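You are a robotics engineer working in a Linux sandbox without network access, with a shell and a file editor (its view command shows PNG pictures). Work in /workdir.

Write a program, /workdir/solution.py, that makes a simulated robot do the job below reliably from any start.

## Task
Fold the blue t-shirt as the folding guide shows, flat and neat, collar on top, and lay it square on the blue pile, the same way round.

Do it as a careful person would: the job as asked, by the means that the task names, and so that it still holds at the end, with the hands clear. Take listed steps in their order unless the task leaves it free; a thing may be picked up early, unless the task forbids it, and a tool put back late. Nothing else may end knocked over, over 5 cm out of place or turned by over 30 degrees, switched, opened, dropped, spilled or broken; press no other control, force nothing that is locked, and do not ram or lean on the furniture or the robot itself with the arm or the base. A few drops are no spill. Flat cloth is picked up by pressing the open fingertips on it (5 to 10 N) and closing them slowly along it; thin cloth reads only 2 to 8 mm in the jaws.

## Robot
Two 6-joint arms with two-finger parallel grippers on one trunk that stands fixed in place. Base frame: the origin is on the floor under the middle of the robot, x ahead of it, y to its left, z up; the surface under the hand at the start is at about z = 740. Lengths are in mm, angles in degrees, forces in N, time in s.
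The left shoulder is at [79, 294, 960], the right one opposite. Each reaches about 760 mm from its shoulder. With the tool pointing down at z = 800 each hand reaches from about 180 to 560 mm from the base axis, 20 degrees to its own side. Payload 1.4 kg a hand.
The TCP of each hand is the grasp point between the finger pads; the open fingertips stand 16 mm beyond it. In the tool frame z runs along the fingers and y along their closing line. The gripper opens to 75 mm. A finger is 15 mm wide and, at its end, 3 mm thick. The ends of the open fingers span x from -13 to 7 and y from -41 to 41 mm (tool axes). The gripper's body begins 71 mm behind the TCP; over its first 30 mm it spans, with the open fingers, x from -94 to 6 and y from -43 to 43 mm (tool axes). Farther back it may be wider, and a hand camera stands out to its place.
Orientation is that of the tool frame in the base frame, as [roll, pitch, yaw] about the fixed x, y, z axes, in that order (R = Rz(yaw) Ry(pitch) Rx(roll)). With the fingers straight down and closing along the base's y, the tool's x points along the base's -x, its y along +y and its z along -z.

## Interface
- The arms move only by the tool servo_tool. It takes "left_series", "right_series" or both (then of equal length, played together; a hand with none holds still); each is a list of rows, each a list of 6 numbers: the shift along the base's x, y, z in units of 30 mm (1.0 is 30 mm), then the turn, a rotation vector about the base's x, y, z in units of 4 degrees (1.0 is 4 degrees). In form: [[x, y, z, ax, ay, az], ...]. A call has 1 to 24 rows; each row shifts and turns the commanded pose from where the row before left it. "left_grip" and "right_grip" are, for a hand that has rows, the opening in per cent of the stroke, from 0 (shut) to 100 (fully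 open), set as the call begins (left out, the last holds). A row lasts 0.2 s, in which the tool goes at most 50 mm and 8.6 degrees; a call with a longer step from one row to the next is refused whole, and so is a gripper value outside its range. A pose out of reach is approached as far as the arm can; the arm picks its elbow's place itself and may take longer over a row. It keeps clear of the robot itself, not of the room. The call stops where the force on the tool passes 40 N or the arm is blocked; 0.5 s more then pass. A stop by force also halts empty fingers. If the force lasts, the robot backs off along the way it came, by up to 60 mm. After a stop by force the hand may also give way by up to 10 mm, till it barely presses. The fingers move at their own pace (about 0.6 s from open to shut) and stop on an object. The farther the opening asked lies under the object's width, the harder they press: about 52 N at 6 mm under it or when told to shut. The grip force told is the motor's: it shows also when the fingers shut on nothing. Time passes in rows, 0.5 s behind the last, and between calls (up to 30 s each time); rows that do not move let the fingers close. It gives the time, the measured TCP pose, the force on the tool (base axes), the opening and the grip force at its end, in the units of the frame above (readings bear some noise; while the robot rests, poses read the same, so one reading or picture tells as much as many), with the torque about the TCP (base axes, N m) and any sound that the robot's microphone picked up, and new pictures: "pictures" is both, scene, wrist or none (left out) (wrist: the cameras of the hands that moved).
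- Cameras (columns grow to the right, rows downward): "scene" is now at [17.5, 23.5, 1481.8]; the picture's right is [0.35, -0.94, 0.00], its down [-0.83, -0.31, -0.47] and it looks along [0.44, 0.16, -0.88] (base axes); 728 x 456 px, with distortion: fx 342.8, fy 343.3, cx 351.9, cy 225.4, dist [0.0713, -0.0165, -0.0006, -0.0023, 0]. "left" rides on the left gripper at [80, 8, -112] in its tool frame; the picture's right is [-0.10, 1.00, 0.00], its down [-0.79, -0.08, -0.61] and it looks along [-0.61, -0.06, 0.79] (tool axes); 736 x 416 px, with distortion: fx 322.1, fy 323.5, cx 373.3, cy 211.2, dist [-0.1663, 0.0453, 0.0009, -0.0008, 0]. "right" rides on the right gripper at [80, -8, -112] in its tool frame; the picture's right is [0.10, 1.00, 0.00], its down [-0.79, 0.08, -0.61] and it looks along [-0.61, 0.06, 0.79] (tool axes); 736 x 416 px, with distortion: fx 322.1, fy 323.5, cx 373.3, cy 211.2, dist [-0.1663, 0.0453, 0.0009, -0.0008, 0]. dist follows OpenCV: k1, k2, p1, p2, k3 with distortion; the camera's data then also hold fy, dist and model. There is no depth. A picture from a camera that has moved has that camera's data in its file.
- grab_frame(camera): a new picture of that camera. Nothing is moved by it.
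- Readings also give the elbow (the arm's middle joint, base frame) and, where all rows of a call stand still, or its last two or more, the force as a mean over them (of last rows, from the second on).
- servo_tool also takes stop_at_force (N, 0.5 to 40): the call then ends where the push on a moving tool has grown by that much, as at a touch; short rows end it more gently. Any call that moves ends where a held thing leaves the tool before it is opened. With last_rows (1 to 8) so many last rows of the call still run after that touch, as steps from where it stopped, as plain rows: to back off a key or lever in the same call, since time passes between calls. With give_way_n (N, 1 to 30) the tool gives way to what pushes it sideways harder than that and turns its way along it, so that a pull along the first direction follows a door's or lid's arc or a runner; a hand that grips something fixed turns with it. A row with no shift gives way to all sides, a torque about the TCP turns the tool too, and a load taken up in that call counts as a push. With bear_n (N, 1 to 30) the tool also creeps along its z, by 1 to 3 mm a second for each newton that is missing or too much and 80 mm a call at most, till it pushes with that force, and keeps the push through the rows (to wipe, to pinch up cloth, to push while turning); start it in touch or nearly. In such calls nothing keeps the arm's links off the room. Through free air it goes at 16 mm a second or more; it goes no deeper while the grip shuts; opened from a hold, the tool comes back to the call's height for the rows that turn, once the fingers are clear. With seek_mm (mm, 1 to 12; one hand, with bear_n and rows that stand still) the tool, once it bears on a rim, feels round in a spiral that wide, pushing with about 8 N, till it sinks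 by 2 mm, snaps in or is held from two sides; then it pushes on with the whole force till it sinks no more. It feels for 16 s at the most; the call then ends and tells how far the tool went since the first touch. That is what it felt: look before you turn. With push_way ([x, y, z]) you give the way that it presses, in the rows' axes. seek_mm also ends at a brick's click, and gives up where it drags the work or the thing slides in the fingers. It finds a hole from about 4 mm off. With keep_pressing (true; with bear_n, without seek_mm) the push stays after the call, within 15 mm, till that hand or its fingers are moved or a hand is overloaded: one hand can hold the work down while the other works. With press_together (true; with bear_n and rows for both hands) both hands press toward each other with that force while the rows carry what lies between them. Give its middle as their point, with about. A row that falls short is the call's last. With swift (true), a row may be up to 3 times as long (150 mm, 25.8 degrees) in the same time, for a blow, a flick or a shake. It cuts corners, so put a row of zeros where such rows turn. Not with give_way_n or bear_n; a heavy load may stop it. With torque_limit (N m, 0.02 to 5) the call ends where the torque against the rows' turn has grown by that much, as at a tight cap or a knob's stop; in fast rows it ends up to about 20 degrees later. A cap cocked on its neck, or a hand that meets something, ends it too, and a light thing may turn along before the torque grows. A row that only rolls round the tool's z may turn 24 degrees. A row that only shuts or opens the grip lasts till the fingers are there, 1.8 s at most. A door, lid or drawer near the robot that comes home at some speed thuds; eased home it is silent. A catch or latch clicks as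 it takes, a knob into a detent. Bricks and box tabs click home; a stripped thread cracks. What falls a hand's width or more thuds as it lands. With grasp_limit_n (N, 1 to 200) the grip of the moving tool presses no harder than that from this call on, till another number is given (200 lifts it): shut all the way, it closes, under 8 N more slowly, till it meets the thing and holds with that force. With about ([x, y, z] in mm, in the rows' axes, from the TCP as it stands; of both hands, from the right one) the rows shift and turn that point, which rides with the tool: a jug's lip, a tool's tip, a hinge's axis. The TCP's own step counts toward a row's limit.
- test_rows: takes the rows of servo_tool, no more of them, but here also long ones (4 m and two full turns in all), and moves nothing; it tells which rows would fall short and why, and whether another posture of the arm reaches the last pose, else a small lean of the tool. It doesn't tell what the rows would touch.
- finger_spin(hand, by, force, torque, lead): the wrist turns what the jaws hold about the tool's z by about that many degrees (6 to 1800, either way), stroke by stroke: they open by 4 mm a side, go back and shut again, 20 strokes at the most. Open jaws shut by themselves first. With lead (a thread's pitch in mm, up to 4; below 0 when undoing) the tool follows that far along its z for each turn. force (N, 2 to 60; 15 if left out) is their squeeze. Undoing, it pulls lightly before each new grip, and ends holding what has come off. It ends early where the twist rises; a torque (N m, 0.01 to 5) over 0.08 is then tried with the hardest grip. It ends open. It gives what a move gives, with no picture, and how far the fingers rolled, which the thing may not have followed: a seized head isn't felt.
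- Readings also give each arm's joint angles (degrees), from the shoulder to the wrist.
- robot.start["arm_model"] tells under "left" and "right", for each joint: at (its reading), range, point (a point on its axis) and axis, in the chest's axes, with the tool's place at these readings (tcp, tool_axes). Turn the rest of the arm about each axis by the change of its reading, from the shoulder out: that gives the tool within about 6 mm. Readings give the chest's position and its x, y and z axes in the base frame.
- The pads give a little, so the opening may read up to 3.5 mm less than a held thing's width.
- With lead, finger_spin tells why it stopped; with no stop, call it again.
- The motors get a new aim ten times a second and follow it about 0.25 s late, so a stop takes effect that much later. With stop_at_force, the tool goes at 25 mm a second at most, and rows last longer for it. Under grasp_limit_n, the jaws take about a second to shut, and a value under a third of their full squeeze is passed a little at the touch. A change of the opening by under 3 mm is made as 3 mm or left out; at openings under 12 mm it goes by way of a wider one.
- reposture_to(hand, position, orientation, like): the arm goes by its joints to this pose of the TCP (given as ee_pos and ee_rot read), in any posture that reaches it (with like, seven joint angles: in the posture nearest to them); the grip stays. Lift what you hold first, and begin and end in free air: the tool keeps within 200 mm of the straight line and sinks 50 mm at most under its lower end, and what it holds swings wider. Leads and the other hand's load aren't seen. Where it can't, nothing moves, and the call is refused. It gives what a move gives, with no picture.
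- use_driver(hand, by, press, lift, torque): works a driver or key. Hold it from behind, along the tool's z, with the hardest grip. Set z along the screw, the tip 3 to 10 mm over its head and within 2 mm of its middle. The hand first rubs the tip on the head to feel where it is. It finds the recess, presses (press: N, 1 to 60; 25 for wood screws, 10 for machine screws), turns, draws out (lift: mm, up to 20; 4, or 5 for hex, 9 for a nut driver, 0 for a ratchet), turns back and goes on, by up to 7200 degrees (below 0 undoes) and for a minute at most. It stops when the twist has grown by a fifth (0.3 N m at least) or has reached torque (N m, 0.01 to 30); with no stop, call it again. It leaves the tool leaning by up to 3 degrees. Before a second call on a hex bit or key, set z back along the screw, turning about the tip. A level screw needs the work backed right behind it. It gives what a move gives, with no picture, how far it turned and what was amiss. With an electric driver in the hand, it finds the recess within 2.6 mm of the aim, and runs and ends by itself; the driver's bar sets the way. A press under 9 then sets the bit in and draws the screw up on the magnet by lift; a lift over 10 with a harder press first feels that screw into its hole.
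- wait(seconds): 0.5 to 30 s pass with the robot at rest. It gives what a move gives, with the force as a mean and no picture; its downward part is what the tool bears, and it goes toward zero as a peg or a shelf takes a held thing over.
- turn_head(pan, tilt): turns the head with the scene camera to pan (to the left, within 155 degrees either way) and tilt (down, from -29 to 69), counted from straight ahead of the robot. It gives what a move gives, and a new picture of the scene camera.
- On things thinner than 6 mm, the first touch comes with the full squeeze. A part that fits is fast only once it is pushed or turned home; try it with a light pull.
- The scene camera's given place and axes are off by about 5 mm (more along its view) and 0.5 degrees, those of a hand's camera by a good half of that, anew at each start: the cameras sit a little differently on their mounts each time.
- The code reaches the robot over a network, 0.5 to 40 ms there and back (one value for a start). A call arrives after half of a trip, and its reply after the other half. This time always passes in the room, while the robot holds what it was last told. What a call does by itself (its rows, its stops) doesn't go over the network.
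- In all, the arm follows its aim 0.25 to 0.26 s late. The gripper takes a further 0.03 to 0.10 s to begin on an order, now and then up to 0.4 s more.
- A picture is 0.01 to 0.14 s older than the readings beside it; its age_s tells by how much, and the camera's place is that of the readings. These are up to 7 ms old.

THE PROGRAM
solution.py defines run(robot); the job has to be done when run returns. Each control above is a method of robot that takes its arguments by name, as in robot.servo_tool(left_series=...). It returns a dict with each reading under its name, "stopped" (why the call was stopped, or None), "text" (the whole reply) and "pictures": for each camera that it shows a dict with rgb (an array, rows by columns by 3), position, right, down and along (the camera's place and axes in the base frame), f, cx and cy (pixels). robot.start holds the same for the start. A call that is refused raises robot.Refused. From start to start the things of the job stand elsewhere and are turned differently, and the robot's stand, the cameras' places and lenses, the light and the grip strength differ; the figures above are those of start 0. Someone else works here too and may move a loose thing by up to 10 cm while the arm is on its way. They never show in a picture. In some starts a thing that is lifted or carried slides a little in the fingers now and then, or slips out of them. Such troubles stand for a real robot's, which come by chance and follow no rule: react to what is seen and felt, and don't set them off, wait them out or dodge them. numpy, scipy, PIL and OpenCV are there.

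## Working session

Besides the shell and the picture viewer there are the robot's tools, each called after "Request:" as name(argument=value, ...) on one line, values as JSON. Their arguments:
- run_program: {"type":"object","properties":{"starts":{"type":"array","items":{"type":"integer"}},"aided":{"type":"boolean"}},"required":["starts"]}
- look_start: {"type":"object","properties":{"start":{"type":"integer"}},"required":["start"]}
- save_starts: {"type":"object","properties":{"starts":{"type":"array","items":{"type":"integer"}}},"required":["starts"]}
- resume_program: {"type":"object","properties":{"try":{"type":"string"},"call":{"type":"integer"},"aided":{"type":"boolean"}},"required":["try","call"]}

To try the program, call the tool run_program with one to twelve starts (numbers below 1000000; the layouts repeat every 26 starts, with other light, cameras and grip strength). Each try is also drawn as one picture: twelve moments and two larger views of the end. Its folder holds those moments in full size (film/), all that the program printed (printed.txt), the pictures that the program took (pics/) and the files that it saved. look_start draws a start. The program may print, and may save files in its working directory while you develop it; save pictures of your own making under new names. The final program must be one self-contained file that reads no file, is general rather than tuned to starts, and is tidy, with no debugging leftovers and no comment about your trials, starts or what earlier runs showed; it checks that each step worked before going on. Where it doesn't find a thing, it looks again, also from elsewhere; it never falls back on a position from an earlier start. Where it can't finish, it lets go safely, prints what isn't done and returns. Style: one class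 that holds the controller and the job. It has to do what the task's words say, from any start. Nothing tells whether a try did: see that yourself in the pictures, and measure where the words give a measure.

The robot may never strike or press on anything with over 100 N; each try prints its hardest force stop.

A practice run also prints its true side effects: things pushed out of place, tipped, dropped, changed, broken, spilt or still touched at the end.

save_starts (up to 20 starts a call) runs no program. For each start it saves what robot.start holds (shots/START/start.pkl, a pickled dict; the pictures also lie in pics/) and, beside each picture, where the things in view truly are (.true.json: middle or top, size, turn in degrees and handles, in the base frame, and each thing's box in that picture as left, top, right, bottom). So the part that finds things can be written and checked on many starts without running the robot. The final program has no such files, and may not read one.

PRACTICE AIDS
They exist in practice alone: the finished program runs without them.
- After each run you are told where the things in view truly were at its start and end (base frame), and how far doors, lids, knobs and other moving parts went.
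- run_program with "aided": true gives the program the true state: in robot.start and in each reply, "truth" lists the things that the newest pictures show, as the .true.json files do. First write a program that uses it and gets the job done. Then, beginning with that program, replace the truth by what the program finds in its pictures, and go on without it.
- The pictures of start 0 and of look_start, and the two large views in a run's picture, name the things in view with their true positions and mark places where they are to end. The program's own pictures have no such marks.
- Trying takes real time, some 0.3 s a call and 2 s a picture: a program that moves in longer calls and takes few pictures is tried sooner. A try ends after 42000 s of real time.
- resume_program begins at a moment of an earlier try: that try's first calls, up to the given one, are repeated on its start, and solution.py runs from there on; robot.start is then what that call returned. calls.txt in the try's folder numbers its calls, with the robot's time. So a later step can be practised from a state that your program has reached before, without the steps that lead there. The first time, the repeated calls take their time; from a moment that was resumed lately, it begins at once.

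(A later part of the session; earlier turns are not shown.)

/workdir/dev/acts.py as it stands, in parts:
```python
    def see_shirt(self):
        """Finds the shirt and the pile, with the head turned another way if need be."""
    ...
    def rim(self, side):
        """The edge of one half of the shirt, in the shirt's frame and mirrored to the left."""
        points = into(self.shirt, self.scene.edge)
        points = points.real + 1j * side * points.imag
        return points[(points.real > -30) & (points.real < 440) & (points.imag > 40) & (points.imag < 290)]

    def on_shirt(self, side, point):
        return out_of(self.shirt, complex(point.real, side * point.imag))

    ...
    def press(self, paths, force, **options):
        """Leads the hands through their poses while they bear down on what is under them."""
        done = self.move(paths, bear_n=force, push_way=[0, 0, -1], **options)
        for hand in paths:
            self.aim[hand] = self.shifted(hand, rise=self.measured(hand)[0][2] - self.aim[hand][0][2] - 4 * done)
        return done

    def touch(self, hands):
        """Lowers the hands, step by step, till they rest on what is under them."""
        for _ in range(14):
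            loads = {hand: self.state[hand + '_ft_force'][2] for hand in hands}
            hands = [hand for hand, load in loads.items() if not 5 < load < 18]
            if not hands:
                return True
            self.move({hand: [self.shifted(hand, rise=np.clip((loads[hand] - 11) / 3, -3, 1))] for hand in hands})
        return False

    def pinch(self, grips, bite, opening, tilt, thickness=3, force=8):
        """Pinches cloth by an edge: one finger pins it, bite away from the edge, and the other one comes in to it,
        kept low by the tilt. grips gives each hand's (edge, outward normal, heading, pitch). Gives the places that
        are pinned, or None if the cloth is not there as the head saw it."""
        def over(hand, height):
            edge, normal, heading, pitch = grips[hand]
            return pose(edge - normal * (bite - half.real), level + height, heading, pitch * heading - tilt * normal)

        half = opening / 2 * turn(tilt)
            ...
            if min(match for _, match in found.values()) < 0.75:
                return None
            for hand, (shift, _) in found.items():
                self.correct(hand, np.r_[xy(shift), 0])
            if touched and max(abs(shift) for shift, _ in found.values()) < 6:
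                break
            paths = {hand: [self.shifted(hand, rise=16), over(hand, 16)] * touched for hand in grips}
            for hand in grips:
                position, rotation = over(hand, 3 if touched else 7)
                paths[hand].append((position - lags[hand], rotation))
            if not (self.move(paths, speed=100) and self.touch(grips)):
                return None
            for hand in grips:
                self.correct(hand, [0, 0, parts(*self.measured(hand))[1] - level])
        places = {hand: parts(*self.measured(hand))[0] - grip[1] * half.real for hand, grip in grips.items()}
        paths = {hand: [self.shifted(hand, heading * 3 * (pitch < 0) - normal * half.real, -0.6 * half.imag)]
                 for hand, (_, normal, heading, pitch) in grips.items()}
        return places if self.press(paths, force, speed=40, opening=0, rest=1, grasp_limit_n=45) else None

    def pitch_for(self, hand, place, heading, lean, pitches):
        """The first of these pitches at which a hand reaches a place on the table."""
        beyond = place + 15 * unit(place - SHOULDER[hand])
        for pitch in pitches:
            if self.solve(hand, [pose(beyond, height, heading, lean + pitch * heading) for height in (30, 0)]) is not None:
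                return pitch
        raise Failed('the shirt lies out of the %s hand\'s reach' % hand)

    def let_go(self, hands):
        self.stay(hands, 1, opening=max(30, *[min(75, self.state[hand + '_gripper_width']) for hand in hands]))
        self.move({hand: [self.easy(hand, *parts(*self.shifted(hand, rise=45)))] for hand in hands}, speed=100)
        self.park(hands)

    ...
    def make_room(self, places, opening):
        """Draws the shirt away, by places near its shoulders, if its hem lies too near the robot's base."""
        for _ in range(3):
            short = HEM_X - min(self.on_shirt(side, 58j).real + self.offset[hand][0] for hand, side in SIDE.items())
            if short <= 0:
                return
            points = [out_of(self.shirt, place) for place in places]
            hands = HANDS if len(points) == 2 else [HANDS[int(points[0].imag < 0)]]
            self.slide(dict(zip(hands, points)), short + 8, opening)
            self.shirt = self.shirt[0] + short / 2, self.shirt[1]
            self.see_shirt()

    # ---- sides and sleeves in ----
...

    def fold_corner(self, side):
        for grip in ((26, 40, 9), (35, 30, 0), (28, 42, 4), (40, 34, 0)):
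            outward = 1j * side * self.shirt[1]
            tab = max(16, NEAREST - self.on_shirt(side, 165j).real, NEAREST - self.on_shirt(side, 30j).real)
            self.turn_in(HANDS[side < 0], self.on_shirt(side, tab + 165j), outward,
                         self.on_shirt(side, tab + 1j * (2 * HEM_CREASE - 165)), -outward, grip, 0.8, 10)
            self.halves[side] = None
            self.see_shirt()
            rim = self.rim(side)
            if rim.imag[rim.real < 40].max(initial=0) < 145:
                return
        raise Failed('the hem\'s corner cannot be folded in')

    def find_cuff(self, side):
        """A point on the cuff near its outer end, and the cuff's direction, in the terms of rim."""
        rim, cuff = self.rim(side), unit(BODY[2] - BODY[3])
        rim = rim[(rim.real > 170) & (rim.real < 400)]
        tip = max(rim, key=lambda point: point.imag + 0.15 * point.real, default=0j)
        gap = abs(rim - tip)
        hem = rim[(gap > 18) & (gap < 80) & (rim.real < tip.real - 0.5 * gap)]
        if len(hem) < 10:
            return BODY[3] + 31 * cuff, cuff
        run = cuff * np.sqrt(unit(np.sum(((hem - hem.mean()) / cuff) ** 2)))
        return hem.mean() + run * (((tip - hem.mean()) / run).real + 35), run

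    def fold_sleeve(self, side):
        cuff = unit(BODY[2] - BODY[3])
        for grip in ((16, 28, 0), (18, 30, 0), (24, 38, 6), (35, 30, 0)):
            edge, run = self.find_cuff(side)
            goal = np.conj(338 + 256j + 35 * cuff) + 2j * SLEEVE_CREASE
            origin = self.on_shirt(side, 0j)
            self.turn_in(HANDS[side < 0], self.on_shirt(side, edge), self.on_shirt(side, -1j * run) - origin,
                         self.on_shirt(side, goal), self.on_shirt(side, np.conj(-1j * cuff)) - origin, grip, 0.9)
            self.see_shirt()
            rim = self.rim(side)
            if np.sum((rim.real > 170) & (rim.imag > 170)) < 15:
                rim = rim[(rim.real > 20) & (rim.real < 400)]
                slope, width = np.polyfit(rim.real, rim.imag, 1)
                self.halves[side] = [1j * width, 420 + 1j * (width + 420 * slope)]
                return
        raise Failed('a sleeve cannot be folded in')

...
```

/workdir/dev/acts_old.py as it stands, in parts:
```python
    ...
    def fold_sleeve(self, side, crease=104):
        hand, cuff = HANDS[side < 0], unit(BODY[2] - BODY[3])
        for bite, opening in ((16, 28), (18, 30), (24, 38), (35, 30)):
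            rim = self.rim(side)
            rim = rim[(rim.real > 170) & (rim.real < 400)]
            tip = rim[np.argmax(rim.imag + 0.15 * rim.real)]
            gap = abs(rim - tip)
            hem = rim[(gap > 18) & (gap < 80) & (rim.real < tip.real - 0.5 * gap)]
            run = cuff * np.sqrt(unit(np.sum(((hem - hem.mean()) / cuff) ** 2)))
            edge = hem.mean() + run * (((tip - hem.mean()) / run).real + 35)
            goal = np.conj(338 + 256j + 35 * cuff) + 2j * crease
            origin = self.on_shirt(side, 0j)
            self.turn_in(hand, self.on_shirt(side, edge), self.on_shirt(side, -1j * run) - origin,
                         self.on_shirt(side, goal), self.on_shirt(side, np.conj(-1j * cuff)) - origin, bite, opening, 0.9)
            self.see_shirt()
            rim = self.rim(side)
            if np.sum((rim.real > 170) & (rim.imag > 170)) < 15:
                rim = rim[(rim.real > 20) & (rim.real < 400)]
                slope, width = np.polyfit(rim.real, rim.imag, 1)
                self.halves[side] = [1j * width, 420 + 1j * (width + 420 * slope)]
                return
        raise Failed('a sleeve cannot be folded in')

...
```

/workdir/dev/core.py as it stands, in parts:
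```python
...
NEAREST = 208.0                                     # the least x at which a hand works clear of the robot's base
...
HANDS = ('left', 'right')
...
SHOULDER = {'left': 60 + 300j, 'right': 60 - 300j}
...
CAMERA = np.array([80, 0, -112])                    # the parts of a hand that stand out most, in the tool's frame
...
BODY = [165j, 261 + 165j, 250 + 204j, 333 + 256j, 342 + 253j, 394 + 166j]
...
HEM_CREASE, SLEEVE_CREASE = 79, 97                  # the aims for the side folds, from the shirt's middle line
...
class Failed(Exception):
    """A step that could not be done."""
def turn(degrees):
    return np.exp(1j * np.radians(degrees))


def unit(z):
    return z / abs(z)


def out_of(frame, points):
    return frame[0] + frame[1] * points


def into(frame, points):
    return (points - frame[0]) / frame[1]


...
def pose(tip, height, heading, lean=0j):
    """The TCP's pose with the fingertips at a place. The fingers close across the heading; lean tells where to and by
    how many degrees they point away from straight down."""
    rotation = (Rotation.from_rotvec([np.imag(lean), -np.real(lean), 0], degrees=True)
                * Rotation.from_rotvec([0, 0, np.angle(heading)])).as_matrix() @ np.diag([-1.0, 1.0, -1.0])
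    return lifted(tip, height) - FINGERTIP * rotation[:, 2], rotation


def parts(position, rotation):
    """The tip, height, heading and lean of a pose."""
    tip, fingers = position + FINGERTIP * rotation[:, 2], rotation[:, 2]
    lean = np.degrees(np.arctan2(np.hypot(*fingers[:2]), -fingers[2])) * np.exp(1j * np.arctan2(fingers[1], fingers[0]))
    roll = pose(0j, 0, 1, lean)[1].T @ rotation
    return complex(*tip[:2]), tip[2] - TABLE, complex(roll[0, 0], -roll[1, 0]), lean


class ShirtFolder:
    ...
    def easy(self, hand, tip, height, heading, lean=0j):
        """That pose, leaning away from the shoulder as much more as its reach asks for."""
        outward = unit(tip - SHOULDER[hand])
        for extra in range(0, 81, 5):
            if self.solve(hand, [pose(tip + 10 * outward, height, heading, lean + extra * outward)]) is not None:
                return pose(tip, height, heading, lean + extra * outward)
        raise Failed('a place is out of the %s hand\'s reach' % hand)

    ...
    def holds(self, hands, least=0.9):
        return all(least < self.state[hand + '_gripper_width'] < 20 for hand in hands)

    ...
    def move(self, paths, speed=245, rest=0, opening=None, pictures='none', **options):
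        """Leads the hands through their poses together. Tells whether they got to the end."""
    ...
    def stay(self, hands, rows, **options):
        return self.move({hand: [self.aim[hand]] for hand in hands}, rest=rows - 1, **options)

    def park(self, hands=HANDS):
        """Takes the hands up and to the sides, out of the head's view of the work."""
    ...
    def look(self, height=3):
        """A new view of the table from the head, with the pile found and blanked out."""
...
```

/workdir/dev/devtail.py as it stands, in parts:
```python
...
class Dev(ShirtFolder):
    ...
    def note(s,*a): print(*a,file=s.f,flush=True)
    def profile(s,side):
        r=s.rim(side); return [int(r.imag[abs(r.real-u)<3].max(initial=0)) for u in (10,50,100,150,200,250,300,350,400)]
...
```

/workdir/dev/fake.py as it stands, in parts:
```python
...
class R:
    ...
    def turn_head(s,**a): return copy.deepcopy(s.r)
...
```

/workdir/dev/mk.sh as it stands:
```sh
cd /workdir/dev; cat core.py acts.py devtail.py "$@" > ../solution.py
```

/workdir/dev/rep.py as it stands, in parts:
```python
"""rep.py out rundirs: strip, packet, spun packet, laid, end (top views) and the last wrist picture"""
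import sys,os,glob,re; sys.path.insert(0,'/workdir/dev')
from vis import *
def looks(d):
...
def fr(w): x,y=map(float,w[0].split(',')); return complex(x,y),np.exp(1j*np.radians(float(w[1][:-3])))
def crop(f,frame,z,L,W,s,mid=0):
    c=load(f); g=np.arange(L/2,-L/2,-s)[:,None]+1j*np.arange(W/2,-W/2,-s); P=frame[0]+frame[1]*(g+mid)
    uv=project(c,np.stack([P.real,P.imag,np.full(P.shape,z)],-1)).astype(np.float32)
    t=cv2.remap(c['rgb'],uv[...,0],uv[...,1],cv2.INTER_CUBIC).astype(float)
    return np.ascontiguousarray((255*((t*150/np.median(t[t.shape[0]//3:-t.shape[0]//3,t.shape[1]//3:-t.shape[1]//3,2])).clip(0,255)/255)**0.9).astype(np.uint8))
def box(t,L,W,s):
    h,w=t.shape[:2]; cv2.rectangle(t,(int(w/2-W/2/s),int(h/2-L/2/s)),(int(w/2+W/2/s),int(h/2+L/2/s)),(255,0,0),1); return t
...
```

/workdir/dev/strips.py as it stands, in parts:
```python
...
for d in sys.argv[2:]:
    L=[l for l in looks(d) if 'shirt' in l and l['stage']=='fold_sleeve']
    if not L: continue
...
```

View /tmp/a.png

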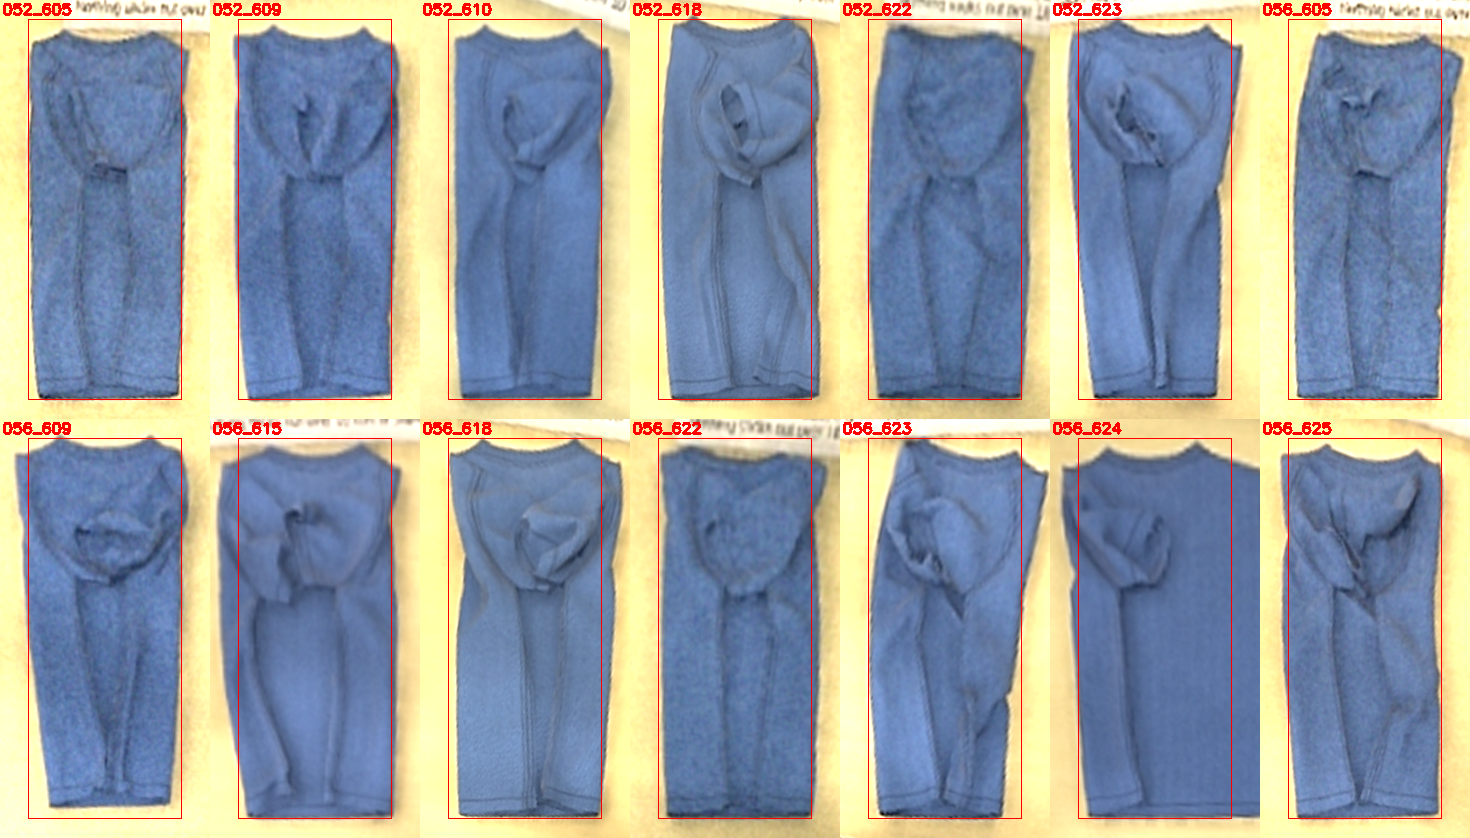

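```bash
cd /workdir; cat > dev/seq.py <<'E'
import sys; sys.path.insert(0,'/workdir/dev')
from rep import *
rows=[]
for d in sys.argv[2:]:
    L=[l for l in looks(d) if 'shirt' in l and l['stage'] in('fold_corner','fold_sleeve')]
    L=[l for l,n in zip(L,L[1:]+[{'stage':0}]) if n['stage']!=l['stage']]
    r=[box(crop(l['f'],fr(L[0]['shirt']),745,490,540,1.6,220),445,180,1.6) for l in L]
    r=np.ascontiguousarray(np.hstack(r+[r[0]*0]*(4-len(r)))); cv2.putText(r,d.split('runs/')[-1],(2,14),0,0.5,(255,0,0),2); rows.append(r)
Image.fromarray(np.vstack(rows)).save(sys.argv[1])
E
python3 dev/seq.py /tmp/a.png runs/056_start{605,623,615}; for s in 605 623 615; do sed -n '/STAGE fold_sleeve/,/STAGE [fm][oa][lk][de]_[cr]/p' runs/056_start$s/log.txt | grep "pinch.press\|turn_in \|locate" | cut -c1-100; done
```

```text
locate left (12-3j) 0.94 offset [ 1.   3.  -0.3]
locate left (2+2j) 0.95 offset [13.  0. -3.]
30 pinch.press l t 42.0 [501.6 268.5 758.7] off [-2.1  0.2  5.4] F [-3.9, 1.9, 7.3] cop -10 w 2.0  
31 turn_in l t 46.5 [559.8  60.2 779.4] off [-0.2 -0.4  0.9] F [-1.3, 1.1, 1.5] cop - w 1.8  
33 turn_in l t 48.6 [557.4  56.1 829.7] off [-0.3 -0.1 -4.8] F [2.8, -1.0, -0.9] cop - w 21.8  
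locate right (4-4j) 0.95 offset [10.   1.  -0.7]
locate right (1-1j) 0.96 offset [14. -3. -1.]
52 pinch.press r t 78.0 [ 526.8 -110.   758.4] off [-1.4  0.   4.9] F [-1.8, -1.8, 9.3] cop 8 w 1.8 
53 turn_in r t 82.5 [551.2 111.5 779.7] off [ 0.  -0.3  0.1] F [0.0, -0.2, 1.4] cop - w 1.8  
55 turn_in r t 84.6 [547.3 115.4 829.8] off [-0.8 -0.3 -5.8] F [-0.6, -0.4, -1.8] cop - w 21.8  
locate left (6+3j) 0.91 offset [-13. -12.  -1.]
locate left (1+1j) 0.91 offset [-7.  -9.   0.6]
28 pinch.press l t 40.9 [488.8 229.6 757.9] off [-5.3  0.6  3.8] F [3.6, 1.7, 8.9] cop 7 w 1.9  
29 turn_in l t 45.6 [552.3  17.  777.7] off [-1.5  1.  -0.8] F [4.5, -2.1, 0.1] cop - w 1.7  
31 turn_in l t 47.9 [552.3  12.5 830.6] off [ 0.5  1.1 -3.9] F [-4.1, 2.7, -0.8] cop - w 21.8  
locate right (2-2j) 0.9 offset [-7.   4.  -0.8]
locate right (1-1j) 0.9 offset [-5.   2.  -2.3]
61 pinch.press r t 89.8 [ 533.6 -175.9  758.9] off [-2.7  1.5  4.7] F [1.3, -1.4, 10.1] cop 1 w 2.2 
62 turn_in r t 94.3 [542.8  68.  776. ] off [ 1.6  2.  -1.1] F [2.8, 1.9, 1.5] cop - w 2.0  
64 turn_in r t 96.4 [539.3  70.6 826.8] off [ 1.4  0.9 -6.3] F [1.8, 1.8, -0.8] cop - w 22.1  
locate left (5+7j) 0.92 offset [-1.   8.  -2.2]
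locate left (-0+1j) 0.93 offset [ 4.  15.  -0.3]
28 pinch.press l t 41.0 [508.8 352.4 757.9] off [-4.6  0.5  5.7] F [-2.8, 0.9, 7.8] cop -7 w 1.5  
29 turn_in l t 43.6 [549.5 123.3 780.3] off [-1.8 -1.   0.5] F [2.2, -0.6, 0.4] cop - w 1.5  
31 turn_in l t 45.7 [545.9 120.1 832.7] off [-1.6 -0.3 -2.8] F [5.5, -2.5, -0.2] cop - w 21.7  
locate right (5-2j) 0.95 offset [-3.   7.  -0.2]
locate right (1-1j) 0.95 offset [2.  5.  0.2]
51 pinch.press r t 78.2 [508.9 -39.4 758.3] off [-1.3 -1.4  5. ] F [-4.8, -3.9, 7.2] cop 18 w 1.9  
52 turn_in r t 82.8 [542.3 167.5 789. ] off [ 1.5 -3.5 -0.3] F [0.6, 1.3, 1.4] cop - w 1.9  
54 turn_in r t 84.9 [538.1 172.5 840.4] off [ 0.  -2.7 -4.9] F [0.2, 0.9, -1.6] cop - w 21.7  
```

View /tmp/a.png

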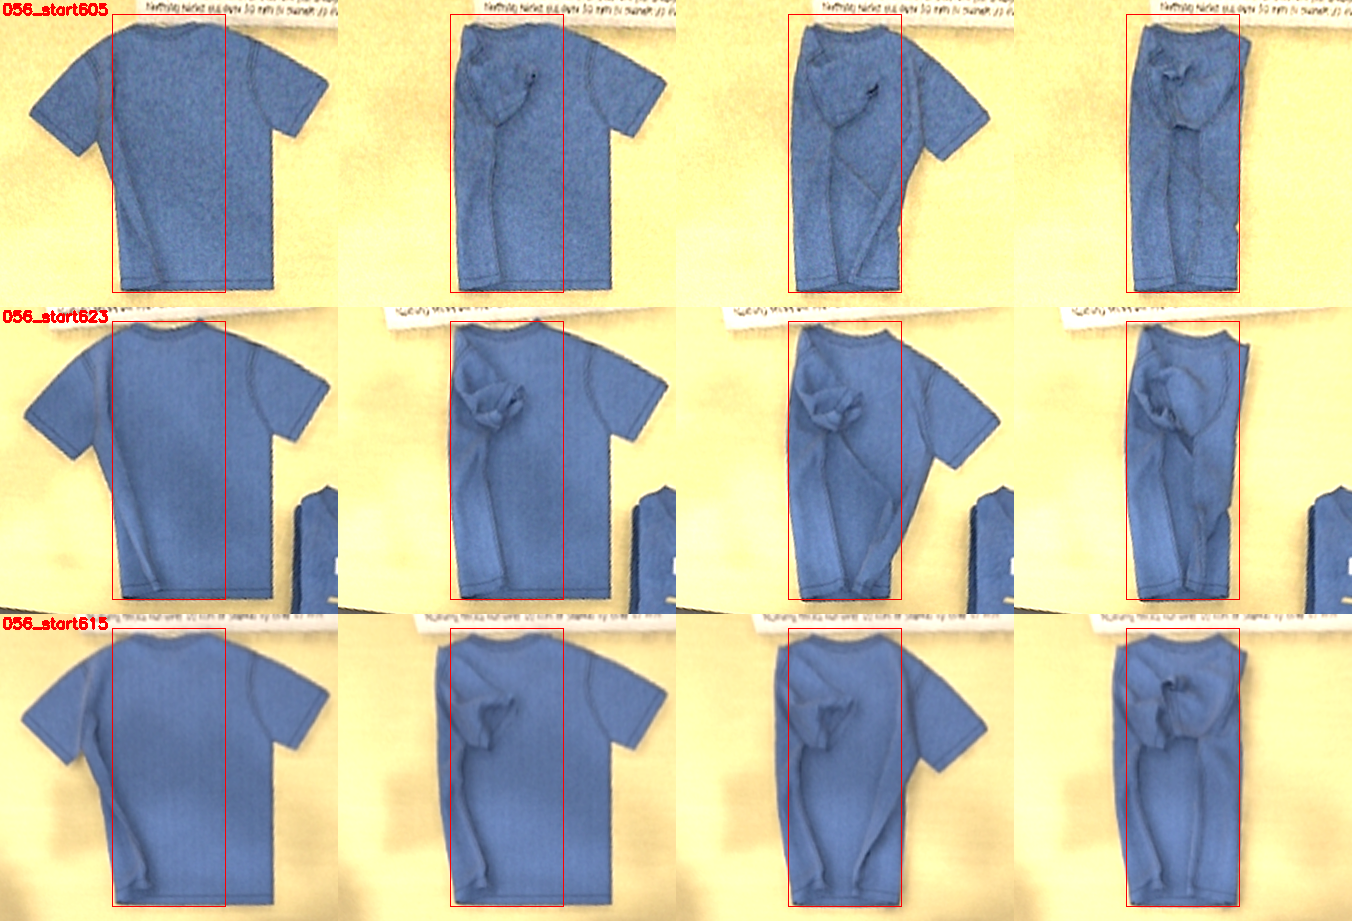

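```bash
cd /workdir; for s in 622 605 625 615; do grep " look " runs/056_start$s/log.txt | tail -1 | cut -c1-190; done; for f in dev/e{1,2,3,4,5,6,7,8}.py dev/p{1,2,3}.py; do echo "== $f"; grep -n -i "sleeve\|cuff\|corner\|def " $f | cut -c1-150 | head -5; done; grep -n "def " dev/acts_old.py | cut -c1-100
```

```text
141 look {'centre': [298.0, -436.0, 816.0], 'corners': [[196.0, -379.0, 826.0], [226.0, -527.0, 818.0], [430.0, -512.0, 810.0], [393.0, -328.0, 798.0]], 'top_z': 844.0, 'own_corners': [[337.
159 look {'centre': [357.0, -328.0, 816.0], 'corners': [[225.0, -336.0, 824.0], [383.0, -468.0, 801.0], [498.0, -329.0, 803.0], [348.0, -200.0, 819.0]], 'top_z': 838.0, 'own_corners': [[463.
107 look {'centre': [425.0, -216.0, 818.0], 'corners': [[334.0, -133.0, 822.0], [337.0, -306.0, 815.0], [527.0, -311.0, 803.0], [544.0, -130.0, 806.0]], 'top_z': 843.0, 'own_corners': [[512.
106 look {'centre': [335.0, 121.0, 751.0], 'corners': [[207.0, 56.0, 746.0], [387.0, 6.0, 749.0], [451.0, 189.0, 748.0], [270.0, 245.0, 748.0]], 'top_z': 778.0, 'own_corners': [[255.0, 171.0
== dev/e1.py
1:def run(robot):
5:    def fold(spec,peak=.8,zend=14,opening=30):
13:    cuffL=(300,226,(28,25,0),(-28,33,0)); cuffR=(300,-226,(-28,25,0),(28,30,0))
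15:        fold({'left':cuffL}); fold({'left':(50,163,(0,0,0),(0,0,0))})
19:        fold({'left':cuffL,'right':(55,163,(0,10,0),(0,10,0))}); fold({'right':cuffR,'left':(55,-163,(0,15,0),(0,10,0))})
== dev/e2.py
1:def run(robot):
7:        def sleeve(down=48,du=0,**k):
8:            F=b.F; a,n=b.cuff(side,down); t=unit([250-336,204-256]); u,w=np.array([338,256])+t*down
11:        def corner(u=28,**k):
13:        if v==0: sleeve(du=30 if side>0 else 45,peak=1.,sweep=25)
== dev/e3.py
1:def sides(b,Wh=99,Wc=104):
10:            down=35; F=b.F; a,n=b.cuff(side,down); t=unit([250-336,204-256]); u,w=np.array([338,256])+t*down; m=np.array([t[1],side*t[0]])
13:def run(robot):
19:    if v==3: hem(b,'corner',lean=10)
== dev/e4.py
2:def run(robot):
== dev/e5.py
1:def run(robot):
4:    for side in (1,-1): b.fold_corner(side); b.fold_sleeve(side)
== dev/e6.py
2:def run(robot):
== dev/e7.py
1:def hem(b,kind,bite=20,opening=34,H=215,zend=40,uend=428,tab=8,yaw=0,p1=-10,sweep=0):
13:    def R(h,f): 
30:def run(robot):
== dev/e8.py
1:def run(robot):
== dev/p1.py
1:def inspect(b):
5:def run(robot):
10:        for side in (1,-1): b.fold_corner(side); b.fold_sleeve(side)
== dev/p2.py
1:def inspect(b):
5:def grip(b,kind):
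7:    c=b.corner(1 if kind=='left' else -1); return c,unit(c)
8:def rest(b,v):
15:def run(robot):
== dev/p3.py
1:def rest(b,v):
5:def run(robot):
10:        for side in (1,-1): b.fold_corner(side); b.fold_sleeve(side)
3:    def pinch(self, grips, bite, opening, tilt=0, thickness=4, **more):
7:        def over(hand, offset, height):
39:    def let_go(self, hands):
43:    def turn_in(self, hand, edge, normal, goal, goal_normal, bite, opening, arch, back=0):
76:    def see_shirt(self):
82:    def rim(self, side):
88:    def on_shirt(self, side, point):
91:    def fold_corner(self, side, crease=99):
103:    def fold_sleeve(self, side, crease=104):
126:    def begin(self):
131:    def fold_hem(self, tab=8, bite=20, lift=215, reach=372, drop=50):
159:    def find_packet(self):
```

```bash
cd /workdir/dev; cat > ed.py <<'E'
class Ed:
    def __init__(s,f): s.f='/workdir/dev/'+f; s.s=open(s.f).read()
    def rep(s,a,b):
        assert s.s.count(a)==1,(s.s.count(a),a)
        s.s=s.s.replace(a,b)
    def between(s,a,b,new):
        assert s.s.count(a)==1,(s.s.count(a),a)
        i=s.s.index(a); j=s.s.index(b,i); s.s=s.s[:i]+new+s.s[j:]
    def __enter__(s): return s
    def __exit__(s,t,*a):
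        if t is None: open(s.f,'w').write(s.s)
E
python3 - <<'E'
from ed import Ed
with Ed('acts.py') as e:
    e.rep("3 if touched else 7)","4 if touched else 12)")
    e.rep("thickness=3, force=8)","thickness=3)")
    e.rep("self.press(paths, force, speed=40","self.press(paths, 11, speed=40")
    e.rep("if not 5 < load < 18]","if not 5 < load < 15]")
    e.rep("np.clip((loads[hand] - 11) / 3, -3, 1))","np.clip((loads[hand] - 10) / 3, -3, 1.5))")
    e.rep("for _ in range(14):","for _ in range(16):")
    e.between("    def turn_in(","    def find_cuff",'''    def low(self, hand, tip, heading, lean):
        """A pose just over the cloth, leaning as its reach asks for and high enough for the hand's camera."""
        lean = parts(*self.easy(hand, tip, 50, heading, lean))[3]
        return max(24, 40 - pose(tip, 0, heading, lean)[1][2] @ CAMERA), heading, lean

    def turn_in(self, hand, edge, normal, goal, goal_normal, grip, arch, back=0):
        """Takes the cloth by an edge and carries that edge over to a goal, like a page. Tells whether it got there."""
        place = edge - normal * (grip[0] - grip[1] / 2)
        heading, last = [1j * n * np.sign((1j * n).real) for n in (normal, goal_normal)]
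        pitch = self.pitch_for(hand, place, heading, -grip[2] * normal, (np.interp(place.real, [200, 290], [-18, 0]), 0, 10, 20, 30, 38))
        places = self.pinch({hand: (edge, normal, heading, pitch)}, *grip)
        if places is None or not self.holds([hand]):
            return False
        start = places[hand]
        end = out_of((goal, goal_normal), np.conj(into((edge, normal), start)))
        drop, _, lean = self.low(hand, end + 15 * goal_normal, last, min(pitch, 0) * last - back * goal_normal)
        way = (end - start) / self.shirt[1]
        path = [self.easy(hand, start + self.shirt[1] * complex(way.real * min(1, self.lead * share), way.imag * (0.35 * (1 - np.cos(np.pi * share)) + 0.3 * share)),
                          arch * abs(way) / 2 * np.sin(np.pi * share) + drop * share,
                          heading * (last / heading) ** share, pitch * heading * (1 - share) + lean * share)
                for share in np.arange(1, 11) / 10]
        return self.move({hand: path}, speed=200) and self.holds([hand], 0.5)

    def draw(self, hand, shift):
        tip, _, heading, lean = parts(*self.aim[hand])
        self.move({hand: [pose(tip + shift, *self.low(hand, tip + shift, heading, lean))]}, speed=120)

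    def lay_off(self, hand, shift):
        """Lets an edge go and brushes it down."""
        self.stay([hand], 1, opening=22)
        self.draw(hand, shift)

    def fold_corner(self, side):
        hand = HANDS[side < 0]
        for grip in ((26, 36, 3), (35, 30, 0), (28, 42, 7), (40, 34, 0)):
            outward = 1j * side * self.shirt[1]
            tab = max(16, NEAREST - self.on_shirt(side, 165j).real, NEAREST - self.on_shirt(side, 30j).real)
            if self.turn_in(hand, self.on_shirt(side, tab + 165j), outward,
                            self.on_shirt(side, tab + 1j * (2 * HEM_CREASE - 165)), -outward, grip, 0.8, 10):
                self.lay_off(hand, -15 * outward)
            self.let_go([hand])
            self.halves[side] = None
            self.see_shirt()
            rim = self.rim(side)
            if rim.imag[rim.real < 40].max(initial=0) < 145:
                return
        raise Failed('the hem\\'s corner cannot be folded in')

''')
    e.between("        cuff = unit(BODY[2] - BODY[3])\n        for grip","            self.see_shirt()\n",'''        hand, cuff = HANDS[side < 0], unit(BODY[2] - BODY[3])
        for grip in ((16, 28, 0), (18, 30, 0), (24, 38, 6), (35, 30, 0)):
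            edge, run = self.find_cuff(side)
            goal = np.conj(338 + 256j + 35 * cuff) + 2j * (SLEEVE_CREASE + 17)
            origin, inward = self.shirt[0], -1j * side * self.shirt[1]
            skew = turn(np.interp(abs(self.on_shirt(side, edge) - SHOULDER[hand]), [530, 600], [0, -30]))
            if self.turn_in(hand, self.on_shirt(side, edge), self.on_shirt(side, -1j * run * skew) - origin, self.on_shirt(side, goal),
                            self.on_shirt(side, np.conj(-1j * cuff * skew)) - origin, grip, self.arch):
                self.look()
                rim = self.rim(side)
                crease = rim.imag[(rim.real > 280) & (rim.real < 410) & (rim.imag < 140)]
                slack = 2 * (np.percentile(crease, 80) - SLEEVE_CREASE) if len(crease) > 15 else 20
                self.note('crease', self.profile(side), len(crease), round(slack))
                self.draw(hand, np.clip(slack, 0, 55) * inward)
                self.look(); self.note('crease', self.profile(side))
                self.lay_off(hand, 15 * inward)
            self.let_go([hand])
''')
    e.rep("opening=max(30, *[min(75","opening=max(22, *[min(75")
with Ed('core.py') as e:
    e.rep("79, 97  ","79, 86  ")
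E
cat > e23.py <<'E'
def run(robot):
    b=Dev(robot); b.shots={}; b.arch,b.lead=[(0.9,3),(0.7,3),(0.55,1.5)][b.v%3]
    try:
        b.park(); b.state=b.robot.turn_head(pan=-8,tilt=62); b.see_shirt(); b.make_room([375 + 115j, 375 - 115j], 50)
        for side in (1,-1): b.fold_corner(side); b.fold_sleeve(side)
    except Failed as e: print('FAILED',e)
E
sh mk.sh e23.py; cd ..; python3 dev/fake.py 24 | tail -5; cat > dev/dry2.py <<'E'
def run(robot):
    b=Dev(robot); b.locate=lambda *a:(0j,1); b.park(); b.pile=(338-425j,turn(-8)); b.arch,b.lead=.7,3; b.see_shirt(); b.see_shirt=lambda:0; b.find_cuff=lambda s:(BODY[3]+31*unit(BODY[2]-BODY[3])-40-35j,unit(BODY[2]-BODY[3])*turn(12))
    for sh in ((327+130j,turn(-5)),(297+59j,turn(14)),(235+145j,1),(240-78j,turn(-10))):
        for side in (1,-1):
            b.shirt=sh
            try: b.fold_sleeve(side)
            except Failed as e: print(sh[0],side,e); b.park()
E
sh dev/mk.sh dry2.py; python3 dev/fake.py 24 | uniq | tail -20;  sh dev/mk.sh e23.py
```

```text
FAILED the hem's corner cannot be folded in
time 100.10000000000005Traceback (most recent call last):
  File "/workdir/dev/fake.py", line 31, in <module>
    r=R(); ns['run'](r); print('time',r.r['time_s'])
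           ~~~~~~~~~^^^
  File "solution.py", line 810, in run
    try: b.fold_sleeve(side)
         ~~~~~~~~~~~~~^^^^^^
  File "solution.py", line 769, in wrap
    return f(*a)
  File "solution.py", line 574, in fold_sleeve
    slope, width = np.polyfit(rim.real, rim.imag, 1)
                   ~~~~~~~~~~^^^^^^^^^^^^^^^^^^^^^^^
    raise TypeError("expected non-empty vector for x")
TypeError: expected non-empty vector for x
```

```bash
cd /workdir/dev; python3 - <<'E'
from ed import Ed
with Ed('acts.py') as e:
    e.rep("""            rim = self.rim(side)
            if np.sum((rim.real > 170) & (rim.imag > 170)) < 15:
                rim = rim[(rim.real > 20) & (rim.real < 400)]
""","""            rim = self.rim(side, 20, 400)
            if len(rim) > 50 and np.sum((rim.real > 170) & (rim.imag > 170)) < 15:
""")
    e.rep("def rim(self, side):","def rim(self, side, first=-30, last=440):")
    e.rep("(points.real > -30) & (points.real < 440)","(points.real > first) & (points.real < last)")
    e.rep("""                rim = self.rim(side)
                crease = rim.imag[(rim.real > 280) & (rim.real < 410) & (rim.imag < 140)]
""","""                crease = [width for width in self.rim(side, 280, 410).imag if width < 140]
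""")
    e.rep("""            rim = self.rim(side)
            if rim.imag[rim.real < 40].max(initial=0) < 145:""","""            if self.rim(side, -30, 40).imag.max(initial=0) < 145:""")
    e.rep("""        rim, cuff = self.rim(side), unit(BODY[2] - BODY[3])
        rim = rim[(rim.real > 170) & (rim.real < 400)]
""","""        rim, cuff = self.rim(side, 170, 400), unit(BODY[2] - BODY[3])
""")
E
cd ..; sh dev/mk.sh dry2.py; python3 dev/fake.py 24 | uniq | tail -20;  sh dev/mk.sh e23.py
```

```text
(327+130j) 1 a sleeve cannot be folded in
(327+130j) -1 a sleeve cannot be folded in
(297+59j) -1 a sleeve cannot be folded in
(235+145j) 1 a sleeve cannot be folded in
(235+145j) -1 a sleeve cannot be folded in
(240-78j) 1 a sleeve cannot be folded in
time 534.3999999999994
```

Request:
run_program(starts=[631,649,641,624,657,675,667,650,683,701,693,676], aided=true)

```text
start 631: the program ran to its end; ended at 103 s after 80 calls; force stops 0; side effects: none; picture: runs/057_start631/film.png
truly, at the start (base frame, mm): blue t-shirt middle [429.0, 80.0, 742.0], its own corners (two of the hem, then the upper outer ends) [[204.0, -97.0, 742.0], [190.0, 236.0, 742.0], [532.0, 337.0, 743.0], [554.0, -168.0, 743.0]], the middle of its top edge [631.0, 88.0, 742.0], 100% lying open; folded blue t-shirt middle [376.0, -356.0, 792.0], turned -104.0 degrees; folded blue t-shirt middle [377.0, -366.0, 771.0], turned -103.0 degrees; folded blue t-shirt middle [384.0, -359.0, 750.0], turned -105.0 degrees
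truly, at the end (base frame, mm): blue t-shirt middle [467.0, 89.0, 747.0], its own corners (two of the hem, then the upper outer ends) [[255.0, 54.0, 755.0], [248.0, 70.0, 754.0], [585.0, 60.0, 752.0], [577.0, 142.0, 767.0]], the middle of its top edge [664.0, 113.0, 742.0], 53% lying open; folded blue t-shirt middle [376.0, -356.0, 792.0], turned -104.0 degrees; folded blue t-shirt middle [377.0, -366.0, 771.0], turned -103.0 degrees; folded blue t-shirt middle [384.0, -359.0, 750.0], turned -105.0 degrees

start 649: the program ran to its end; ended at 125 s after 92 calls; force stops 0; side effects: none; picture: runs/057_start649/film.png
truly, at the start (base frame, mm): blue t-shirt middle [440.0, 33.0, 742.0], its own corners (two of the hem, then the upper outer ends) [[222.0, -151.0, 742.0], [196.0, 181.0, 742.0], [535.0, 294.0, 743.0], [574.0, -210.0, 743.0]], the middle of its top edge [642.0, 49.0, 742.0], 100% lying open; folded blue t-shirt middle [317.0, -274.0, 792.0], turned -85.0 degrees; folded blue t-shirt middle [324.0, -278.0, 771.0], turned -84.0 degrees; folded blue t-shirt middle [328.0, -273.0, 750.0], turned -87.0 degrees
truly, at the end (base frame, mm): blue t-shirt middle [489.0, 26.0, 749.0], its own corners (two of the hem, then the upper outer ends) [[278.0, -59.0, 763.0], [279.0, -1.0, 757.0], [600.0, 21.0, 755.0], [599.0, 101.0, 760.0]], the middle of its top edge [678.0, 27.0, 750.0], 48% lying open; folded blue t-shirt middle [317.0, -274.0, 792.0], turned -85.0 degrees; folded blue t-shirt middle [324.0, -278.0, 771.0], turned -84.0 degrees; folded blue t-shirt middle [328.0, -273.0, 750.0], turned -87.0 degrees

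start 641: the program ran to its end; ended at 101 s after 76 calls; force stops 0; side effects: none; picture: runs/057_start641/film.png
truly, at the start (base frame, mm): blue t-shirt middle [426.0, 153.0, 742.0], its own corners (two of the hem, then the upper outer ends) [[191.0, -8.0, 742.0], [199.0, 325.0, 742.0], [547.0, 402.0, 743.0], [535.0, -102.0, 743.0]], the middle of its top edge [629.0, 148.0, 742.0], 100% lying open; folded blue t-shirt middle [330.0, -279.0, 792.0], turned -84.0 degrees; folded blue t-shirt middle [336.0, -280.0, 771.0], turned -83.0 degrees; folded blue t-shirt middle [341.0, -276.0, 750.0], turned -86.0 degrees
truly, at the end (base frame, mm): blue t-shirt middle [464.0, 150.0, 747.0], its own corners (two of the hem, then the upper outer ends) [[251.0, 149.0, 769.0], [253.0, 144.0, 753.0], [576.0, 96.0, 753.0], [580.0, 199.0, 766.0]], the middle of its top edge [661.0, 156.0, 742.0], 49% lying open; folded blue t-shirt middle [330.0, -279.0, 792.0], turned -84.0 degrees; folded blue t-shirt middle [336.0, -280.0, 771.0], turned -83.0 degrees; folded blue t-shirt middle [341.0, -276.0, 750.0], turned -86.0 degrees

start 624: the program ran to its end; ended at 91 s after 71 calls; force stops 0; side effects: none; picture: runs/057_start624/film.png
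truly, at the start (base frame, mm): blue t-shirt middle [562.0, 113.0, 742.0], its own corners (two of the hem, then the upper outer ends) [[316.0, -31.0, 742.0], [347.0, 300.0, 742.0], [699.0, 354.0, 743.0], [653.0, -148.0, 743.0]], the middle of its top edge [764.0, 95.0, 742.0], 100% lying open; folded blue t-shirt middle [414.0, -334.0, 792.0], turned -110.0 degrees; folded blue t-shirt middle [413.0, -345.0, 771.0], turned -109.0 degrees; folded blue t-shirt middle [420.0, -339.0, 750.0], turned -112.0 degrees
truly, at the end (base frame, mm): blue t-shirt middle [556.0, 104.0, 748.0], its own corners (two of the hem, then the upper outer ends) [[352.0, -25.0, 742.0], [347.0, 142.0, 756.0], [656.0, 69.0, 762.0], [667.0, 145.0, 765.0]], the middle of its top edge [748.0, 70.0, 742.0], 55% lying open; folded blue t-shirt middle [414.0, -334.0, 792.0], turned -110.0 degrees; folded blue t-shirt middle [413.0, -345.0, 771.0], turned -109.0 degrees; folded blue t-shirt middle [420.0, -339.0, 750.0], turned -112.0 degrees

start 657: the program ran to its end; ended at 104 s after 79 calls; force stops 0; side effects: none; picture: runs/057_start657/film.png
truly, at the start (base frame, mm): blue t-shirt middle [429.0, 80.0, 742.0], its own corners (two of the hem, then the upper outer ends) [[204.0, -97.0, 742.0], [190.0, 236.0, 742.0], [532.0, 337.0, 743.0], [554.0, -167.0, 743.0]], the middle of its top edge [631.0, 89.0, 742.0], 100% lying open; folded blue t-shirt middle [377.0, -356.0, 792.0], turned -104.0 degrees; folded blue t-shirt middle [378.0, -366.0, 771.0], turned -103.0 degrees; folded blue t-shirt middle [384.0, -359.0, 750.0], turned -105.0 degrees
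truly, at the end (base frame, mm): blue t-shirt middle [475.0, 82.0, 747.0], its own corners (two of the hem, then the upper outer ends) [[259.0, 59.0, 763.0], [256.0, 62.0, 749.0], [597.0, 41.0, 748.0], [585.0, 136.0, 763.0]], the middle of its top edge [673.0, 102.0, 742.0], 50% lying open; folded blue t-shirt middle [377.0, -356.0, 792.0], turned -104.0 degrees; folded blue t-shirt middle [378.0, -366.0, 771.0], turned -103.0 degrees; folded blue t-shirt middle [384.0, -359.0, 750.0], turned -105.0 degrees

start 675: the program ran to its end; ended at 139 s after 116 calls; force stops 0; side effects: none; picture: runs/057_start675/film.png
truly, at the start (base frame, mm): blue t-shirt middle [440.0, 33.0, 742.0], its own corners (two of the hem, then the upper outer ends) [[222.0, -151.0, 742.0], [196.0, 181.0, 742.0], [535.0, 294.0, 743.0], [574.0, -209.0, 743.0]], the middle of its top edge [642.0, 49.0, 742.0], 100% lying open; folded blue t-shirt middle [317.0, -274.0, 792.0], turned -85.0 degrees; folded blue t-shirt middle [324.0, -278.0, 771.0], turned -84.0 degrees; folded blue t-shirt middle [328.0, -273.0, 750.0], turned -87.0 degrees
truly, at the end (base frame, mm): blue t-shirt middle [465.0, 41.0, 747.0], its own corners (two of the hem, then the upper outer ends) [[257.0, -15.0, 767.0], [255.0, 4.0, 755.0], [565.0, 37.0, 756.0], [576.0, 109.0, 756.0]], the middle of its top edge [656.0, 85.0, 742.0], 52% lying open; folded blue t-shirt middle [318.0, -276.0, 792.0], turned -85.0 degrees; folded blue t-shirt middle [324.0, -278.0, 771.0], turned -84.0 degrees; folded blue t-shirt middle [328.0, -274.0, 750.0], turned -87.0 degrees

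start 667: the program ran to its end; ended at 106 s after 79 calls; force stops 0; side effects: none; picture: runs/057_start667/film.png
truly, at the start (base frame, mm): blue t-shirt middle [426.0, 153.0, 742.0], its own corners (two of the hem, then the upper outer ends) [[191.0, -8.0, 742.0], [199.0, 325.0, 742.0], [547.0, 403.0, 743.0], [535.0, -102.0, 743.0]], the middle of its top edge [629.0, 148.0, 742.0], 100% lying open; folded blue t-shirt middle [330.0, -279.0, 792.0], turned -84.0 degrees; folded blue t-shirt middle [336.0, -280.0, 771.0], turned -83.0 degrees; folded blue t-shirt middle [342.0, -276.0, 750.0], turned -86.0 degrees
truly, at the end (base frame, mm): blue t-shirt middle [464.0, 152.0, 747.0], its own corners (two of the hem, then the upper outer ends) [[244.0, 153.0, 761.0], [252.0, 145.0, 748.0], [572.0, 95.0, 752.0], [567.0, 195.0, 771.0]], the middle of its top edge [660.0, 155.0, 742.0], 49% lying open; folded blue t-shirt middle [330.0, -279.0, 792.0], turned -84.0 degrees; folded blue t-shirt middle [336.0, -280.0, 771.0], turned -83.0 degrees; folded blue t-shirt middle [342.0, -276.0, 750.0], turned -86.0 degrees

start 650: the program ran to its end; ended at 88 s after 71 calls; force stops 0; side effects: none; picture: runs/057_start650/film.png
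truly, at the start (base frame, mm): blue t-shirt middle [562.0, 113.0, 742.0], its own corners (two of the hem, then the upper outer ends) [[316.0, -32.0, 742.0], [347.0, 300.0, 742.0], [700.0, 354.0, 743.0], [653.0, -149.0, 743.0]], the middle of its top edge [764.0, 95.0, 742.0], 100% lying open; folded blue t-shirt middle [414.0, -334.0, 792.0], turned -110.0 degrees; folded blue t-shirt middle [413.0, -345.0, 771.0], turned -109.0 degrees; folded blue t-shirt middle [420.0, -339.0, 750.0], turned -112.0 degrees
truly, at the end (base frame, mm): blue t-shirt middle [557.0, 117.0, 749.0], its own corners (two of the hem, then the upper outer ends) [[340.0, 141.0, 759.0], [341.0, 151.0, 751.0], [652.0, 77.0, 759.0], [657.0, 144.0, 777.0]], the middle of its top edge [755.0, 90.0, 742.0], 51% lying open; folded blue t-shirt middle [414.0, -334.0, 792.0], turned -110.0 degrees; folded blue t-shirt middle [413.0, -345.0, 771.0], turned -109.0 degrees; folded blue t-shirt middle [420.0, -339.0, 750.0], turned -112.0 degrees

start 683: the program ran to its end; ended at 109 s after 80 calls; force stops 0; side effects: none; picture: runs/057_start683/film.png
truly, at the start (base frame, mm): blue t-shirt middle [429.0, 80.0, 742.0], its own corners (two of the hem, then the upper outer ends) [[204.0, -97.0, 742.0], [190.0, 236.0, 742.0], [532.0, 337.0, 743.0], [554.0, -168.0, 743.0]], the middle of its top edge [631.0, 88.0, 742.0], 100% lying open; folded blue t-shirt middle [376.0, -356.0, 792.0], turned -104.0 degrees; folded blue t-shirt middle [377.0, -366.0, 771.0], turned -103.0 degrees; folded blue t-shirt middle [384.0, -359.0, 750.0], turned -105.0 degrees
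truly, at the end (base frame, mm): blue t-shirt middle [468.0, 81.0, 748.0], its own corners (two of the hem, then the upper outer ends) [[249.0, 61.0, 758.0], [248.0, 59.0, 750.0], [587.0, 24.0, 751.0], [577.0, 145.0, 764.0]], the middle of its top edge [664.0, 98.0, 742.0], 48% lying open; folded blue t-shirt middle [376.0, -356.0, 792.0], turned -104.0 degrees; folded blue t-shirt middle [377.0, -366.0, 771.0], turned -103.0 degrees; folded blue t-shirt middle [384.0, -359.0, 750.0], turned -105.0 degrees

start 701: the program ran to its end; ended at 138 s after 112 calls; force stops 0; side effects: none; picture: runs/057_start701/film.png
truly, at the start (base frame, mm): blue t-shirt middle [440.0, 33.0, 742.0], its own corners (two of the hem, then the upper outer ends) [[222.0, -151.0, 742.0], [196.0, 181.0, 742.0], [535.0, 294.0, 743.0], [574.0, -210.0, 743.0]], the middle of its top edge [642.0, 49.0, 742.0], 100% lying open; folded blue t-shirt middle [317.0, -274.0, 792.0], turned -85.0 degrees; folded blue t-shirt middle [324.0, -278.0, 771.0], turned -84.0 degrees; folded blue t-shirt middle [328.0, -273.0, 750.0], turned -87.0 degrees
truly, at the end (base frame, mm): blue t-shirt middle [449.0, 31.0, 748.0], its own corners (two of the hem, then the upper outer ends) [[236.0, -36.0, 752.0], [238.0, 19.0, 757.0], [549.0, 39.0, 758.0], [557.0, 94.0, 762.0]], the middle of its top edge [646.0, 58.0, 742.0], 54% lying open; folded blue t-shirt middle [317.0, -275.0, 792.0], turned -85.0 degrees; folded blue t-shirt middle [324.0, -278.0, 771.0], turned -84.0 degrees; folded blue t-shirt middle [328.0, -274.0, 750.0], turned -86.0 degrees

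start 693: the program ran to its end; ended at 104 s after 79 calls; force stops 0; side effects: none; picture: runs/057_start693/film.png
truly, at the start (base frame, mm): blue t-shirt middle [426.0, 153.0, 742.0], its own corners (two of the hem, then the upper outer ends) [[191.0, -8.0, 742.0], [199.0, 325.0, 742.0], [547.0, 402.0, 743.0], [535.0, -102.0, 743.0]], the middle of its top edge [629.0, 148.0, 742.0], 100% lying open; folded blue t-shirt middle [330.0, -279.0, 792.0], turned -84.0 degrees; folded blue t-shirt middle [336.0, -280.0, 771.0], turned -83.0 degrees; folded blue t-shirt middle [341.0, -276.0, 750.0], turned -86.0 degrees
truly, at the end (base frame, mm): blue t-shirt middle [462.0, 156.0, 747.0], its own corners (two of the hem, then the upper outer ends) [[247.0, 133.0, 752.0], [250.0, 150.0, 752.0], [575.0, 137.0, 757.0], [575.0, 208.0, 758.0]], the middle of its top edge [660.0, 161.0, 742.0], 53% lying open; folded blue t-shirt middle [330.0, -279.0, 792.0], turned -84.0 degrees; folded blue t-shirt middle [336.0, -280.0, 771.0], turned -83.0 degrees; folded blue t-shirt middle [341.0, -276.0, 750.0], turned -86.0 degrees

start 676: the program ran to its end; ended at 64 s after 50 calls; force stops 0; side effects: none; picture: runs/057_start676/film.png
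truly, at the start (base frame, mm): blue t-shirt middle [562.0, 113.0, 742.0], its own corners (two of the hem, then the upper outer ends) [[316.0, -32.0, 742.0], [347.0, 300.0, 742.0], [700.0, 354.0, 743.0], [653.0, -149.0, 743.0]], the middle of its top edge [764.0, 95.0, 742.0], 100% lying open; folded blue t-shirt middle [414.0, -334.0, 792.0], turned -110.0 degrees; folded blue t-shirt middle [413.0, -345.0, 771.0], turned -109.0 degrees; folded blue t-shirt middle [420.0, -339.0, 750.0], turned -112.0 degrees
truly, at the end (base frame, mm): blue t-shirt middle [552.0, 84.0, 747.0], its own corners (two of the hem, then the upper outer ends) [[339.0, 128.0, 753.0], [342.0, 152.0, 756.0], [652.0, 85.0, 764.0], [584.0, -135.0, 742.0]], the middle of its top edge [754.0, 65.0, 742.0], 63% lying open; folded blue t-shirt middle [414.0, -334.0, 792.0], turned -110.0 degrees; folded blue t-shirt middle [413.0, -345.0, 771.0], turned -109.0 degrees; folded blue t-shirt middle [420.0, -339.0, 750.0], turned -112.0 degrees
FAILED the shirt lies out of the right hand's reach
```

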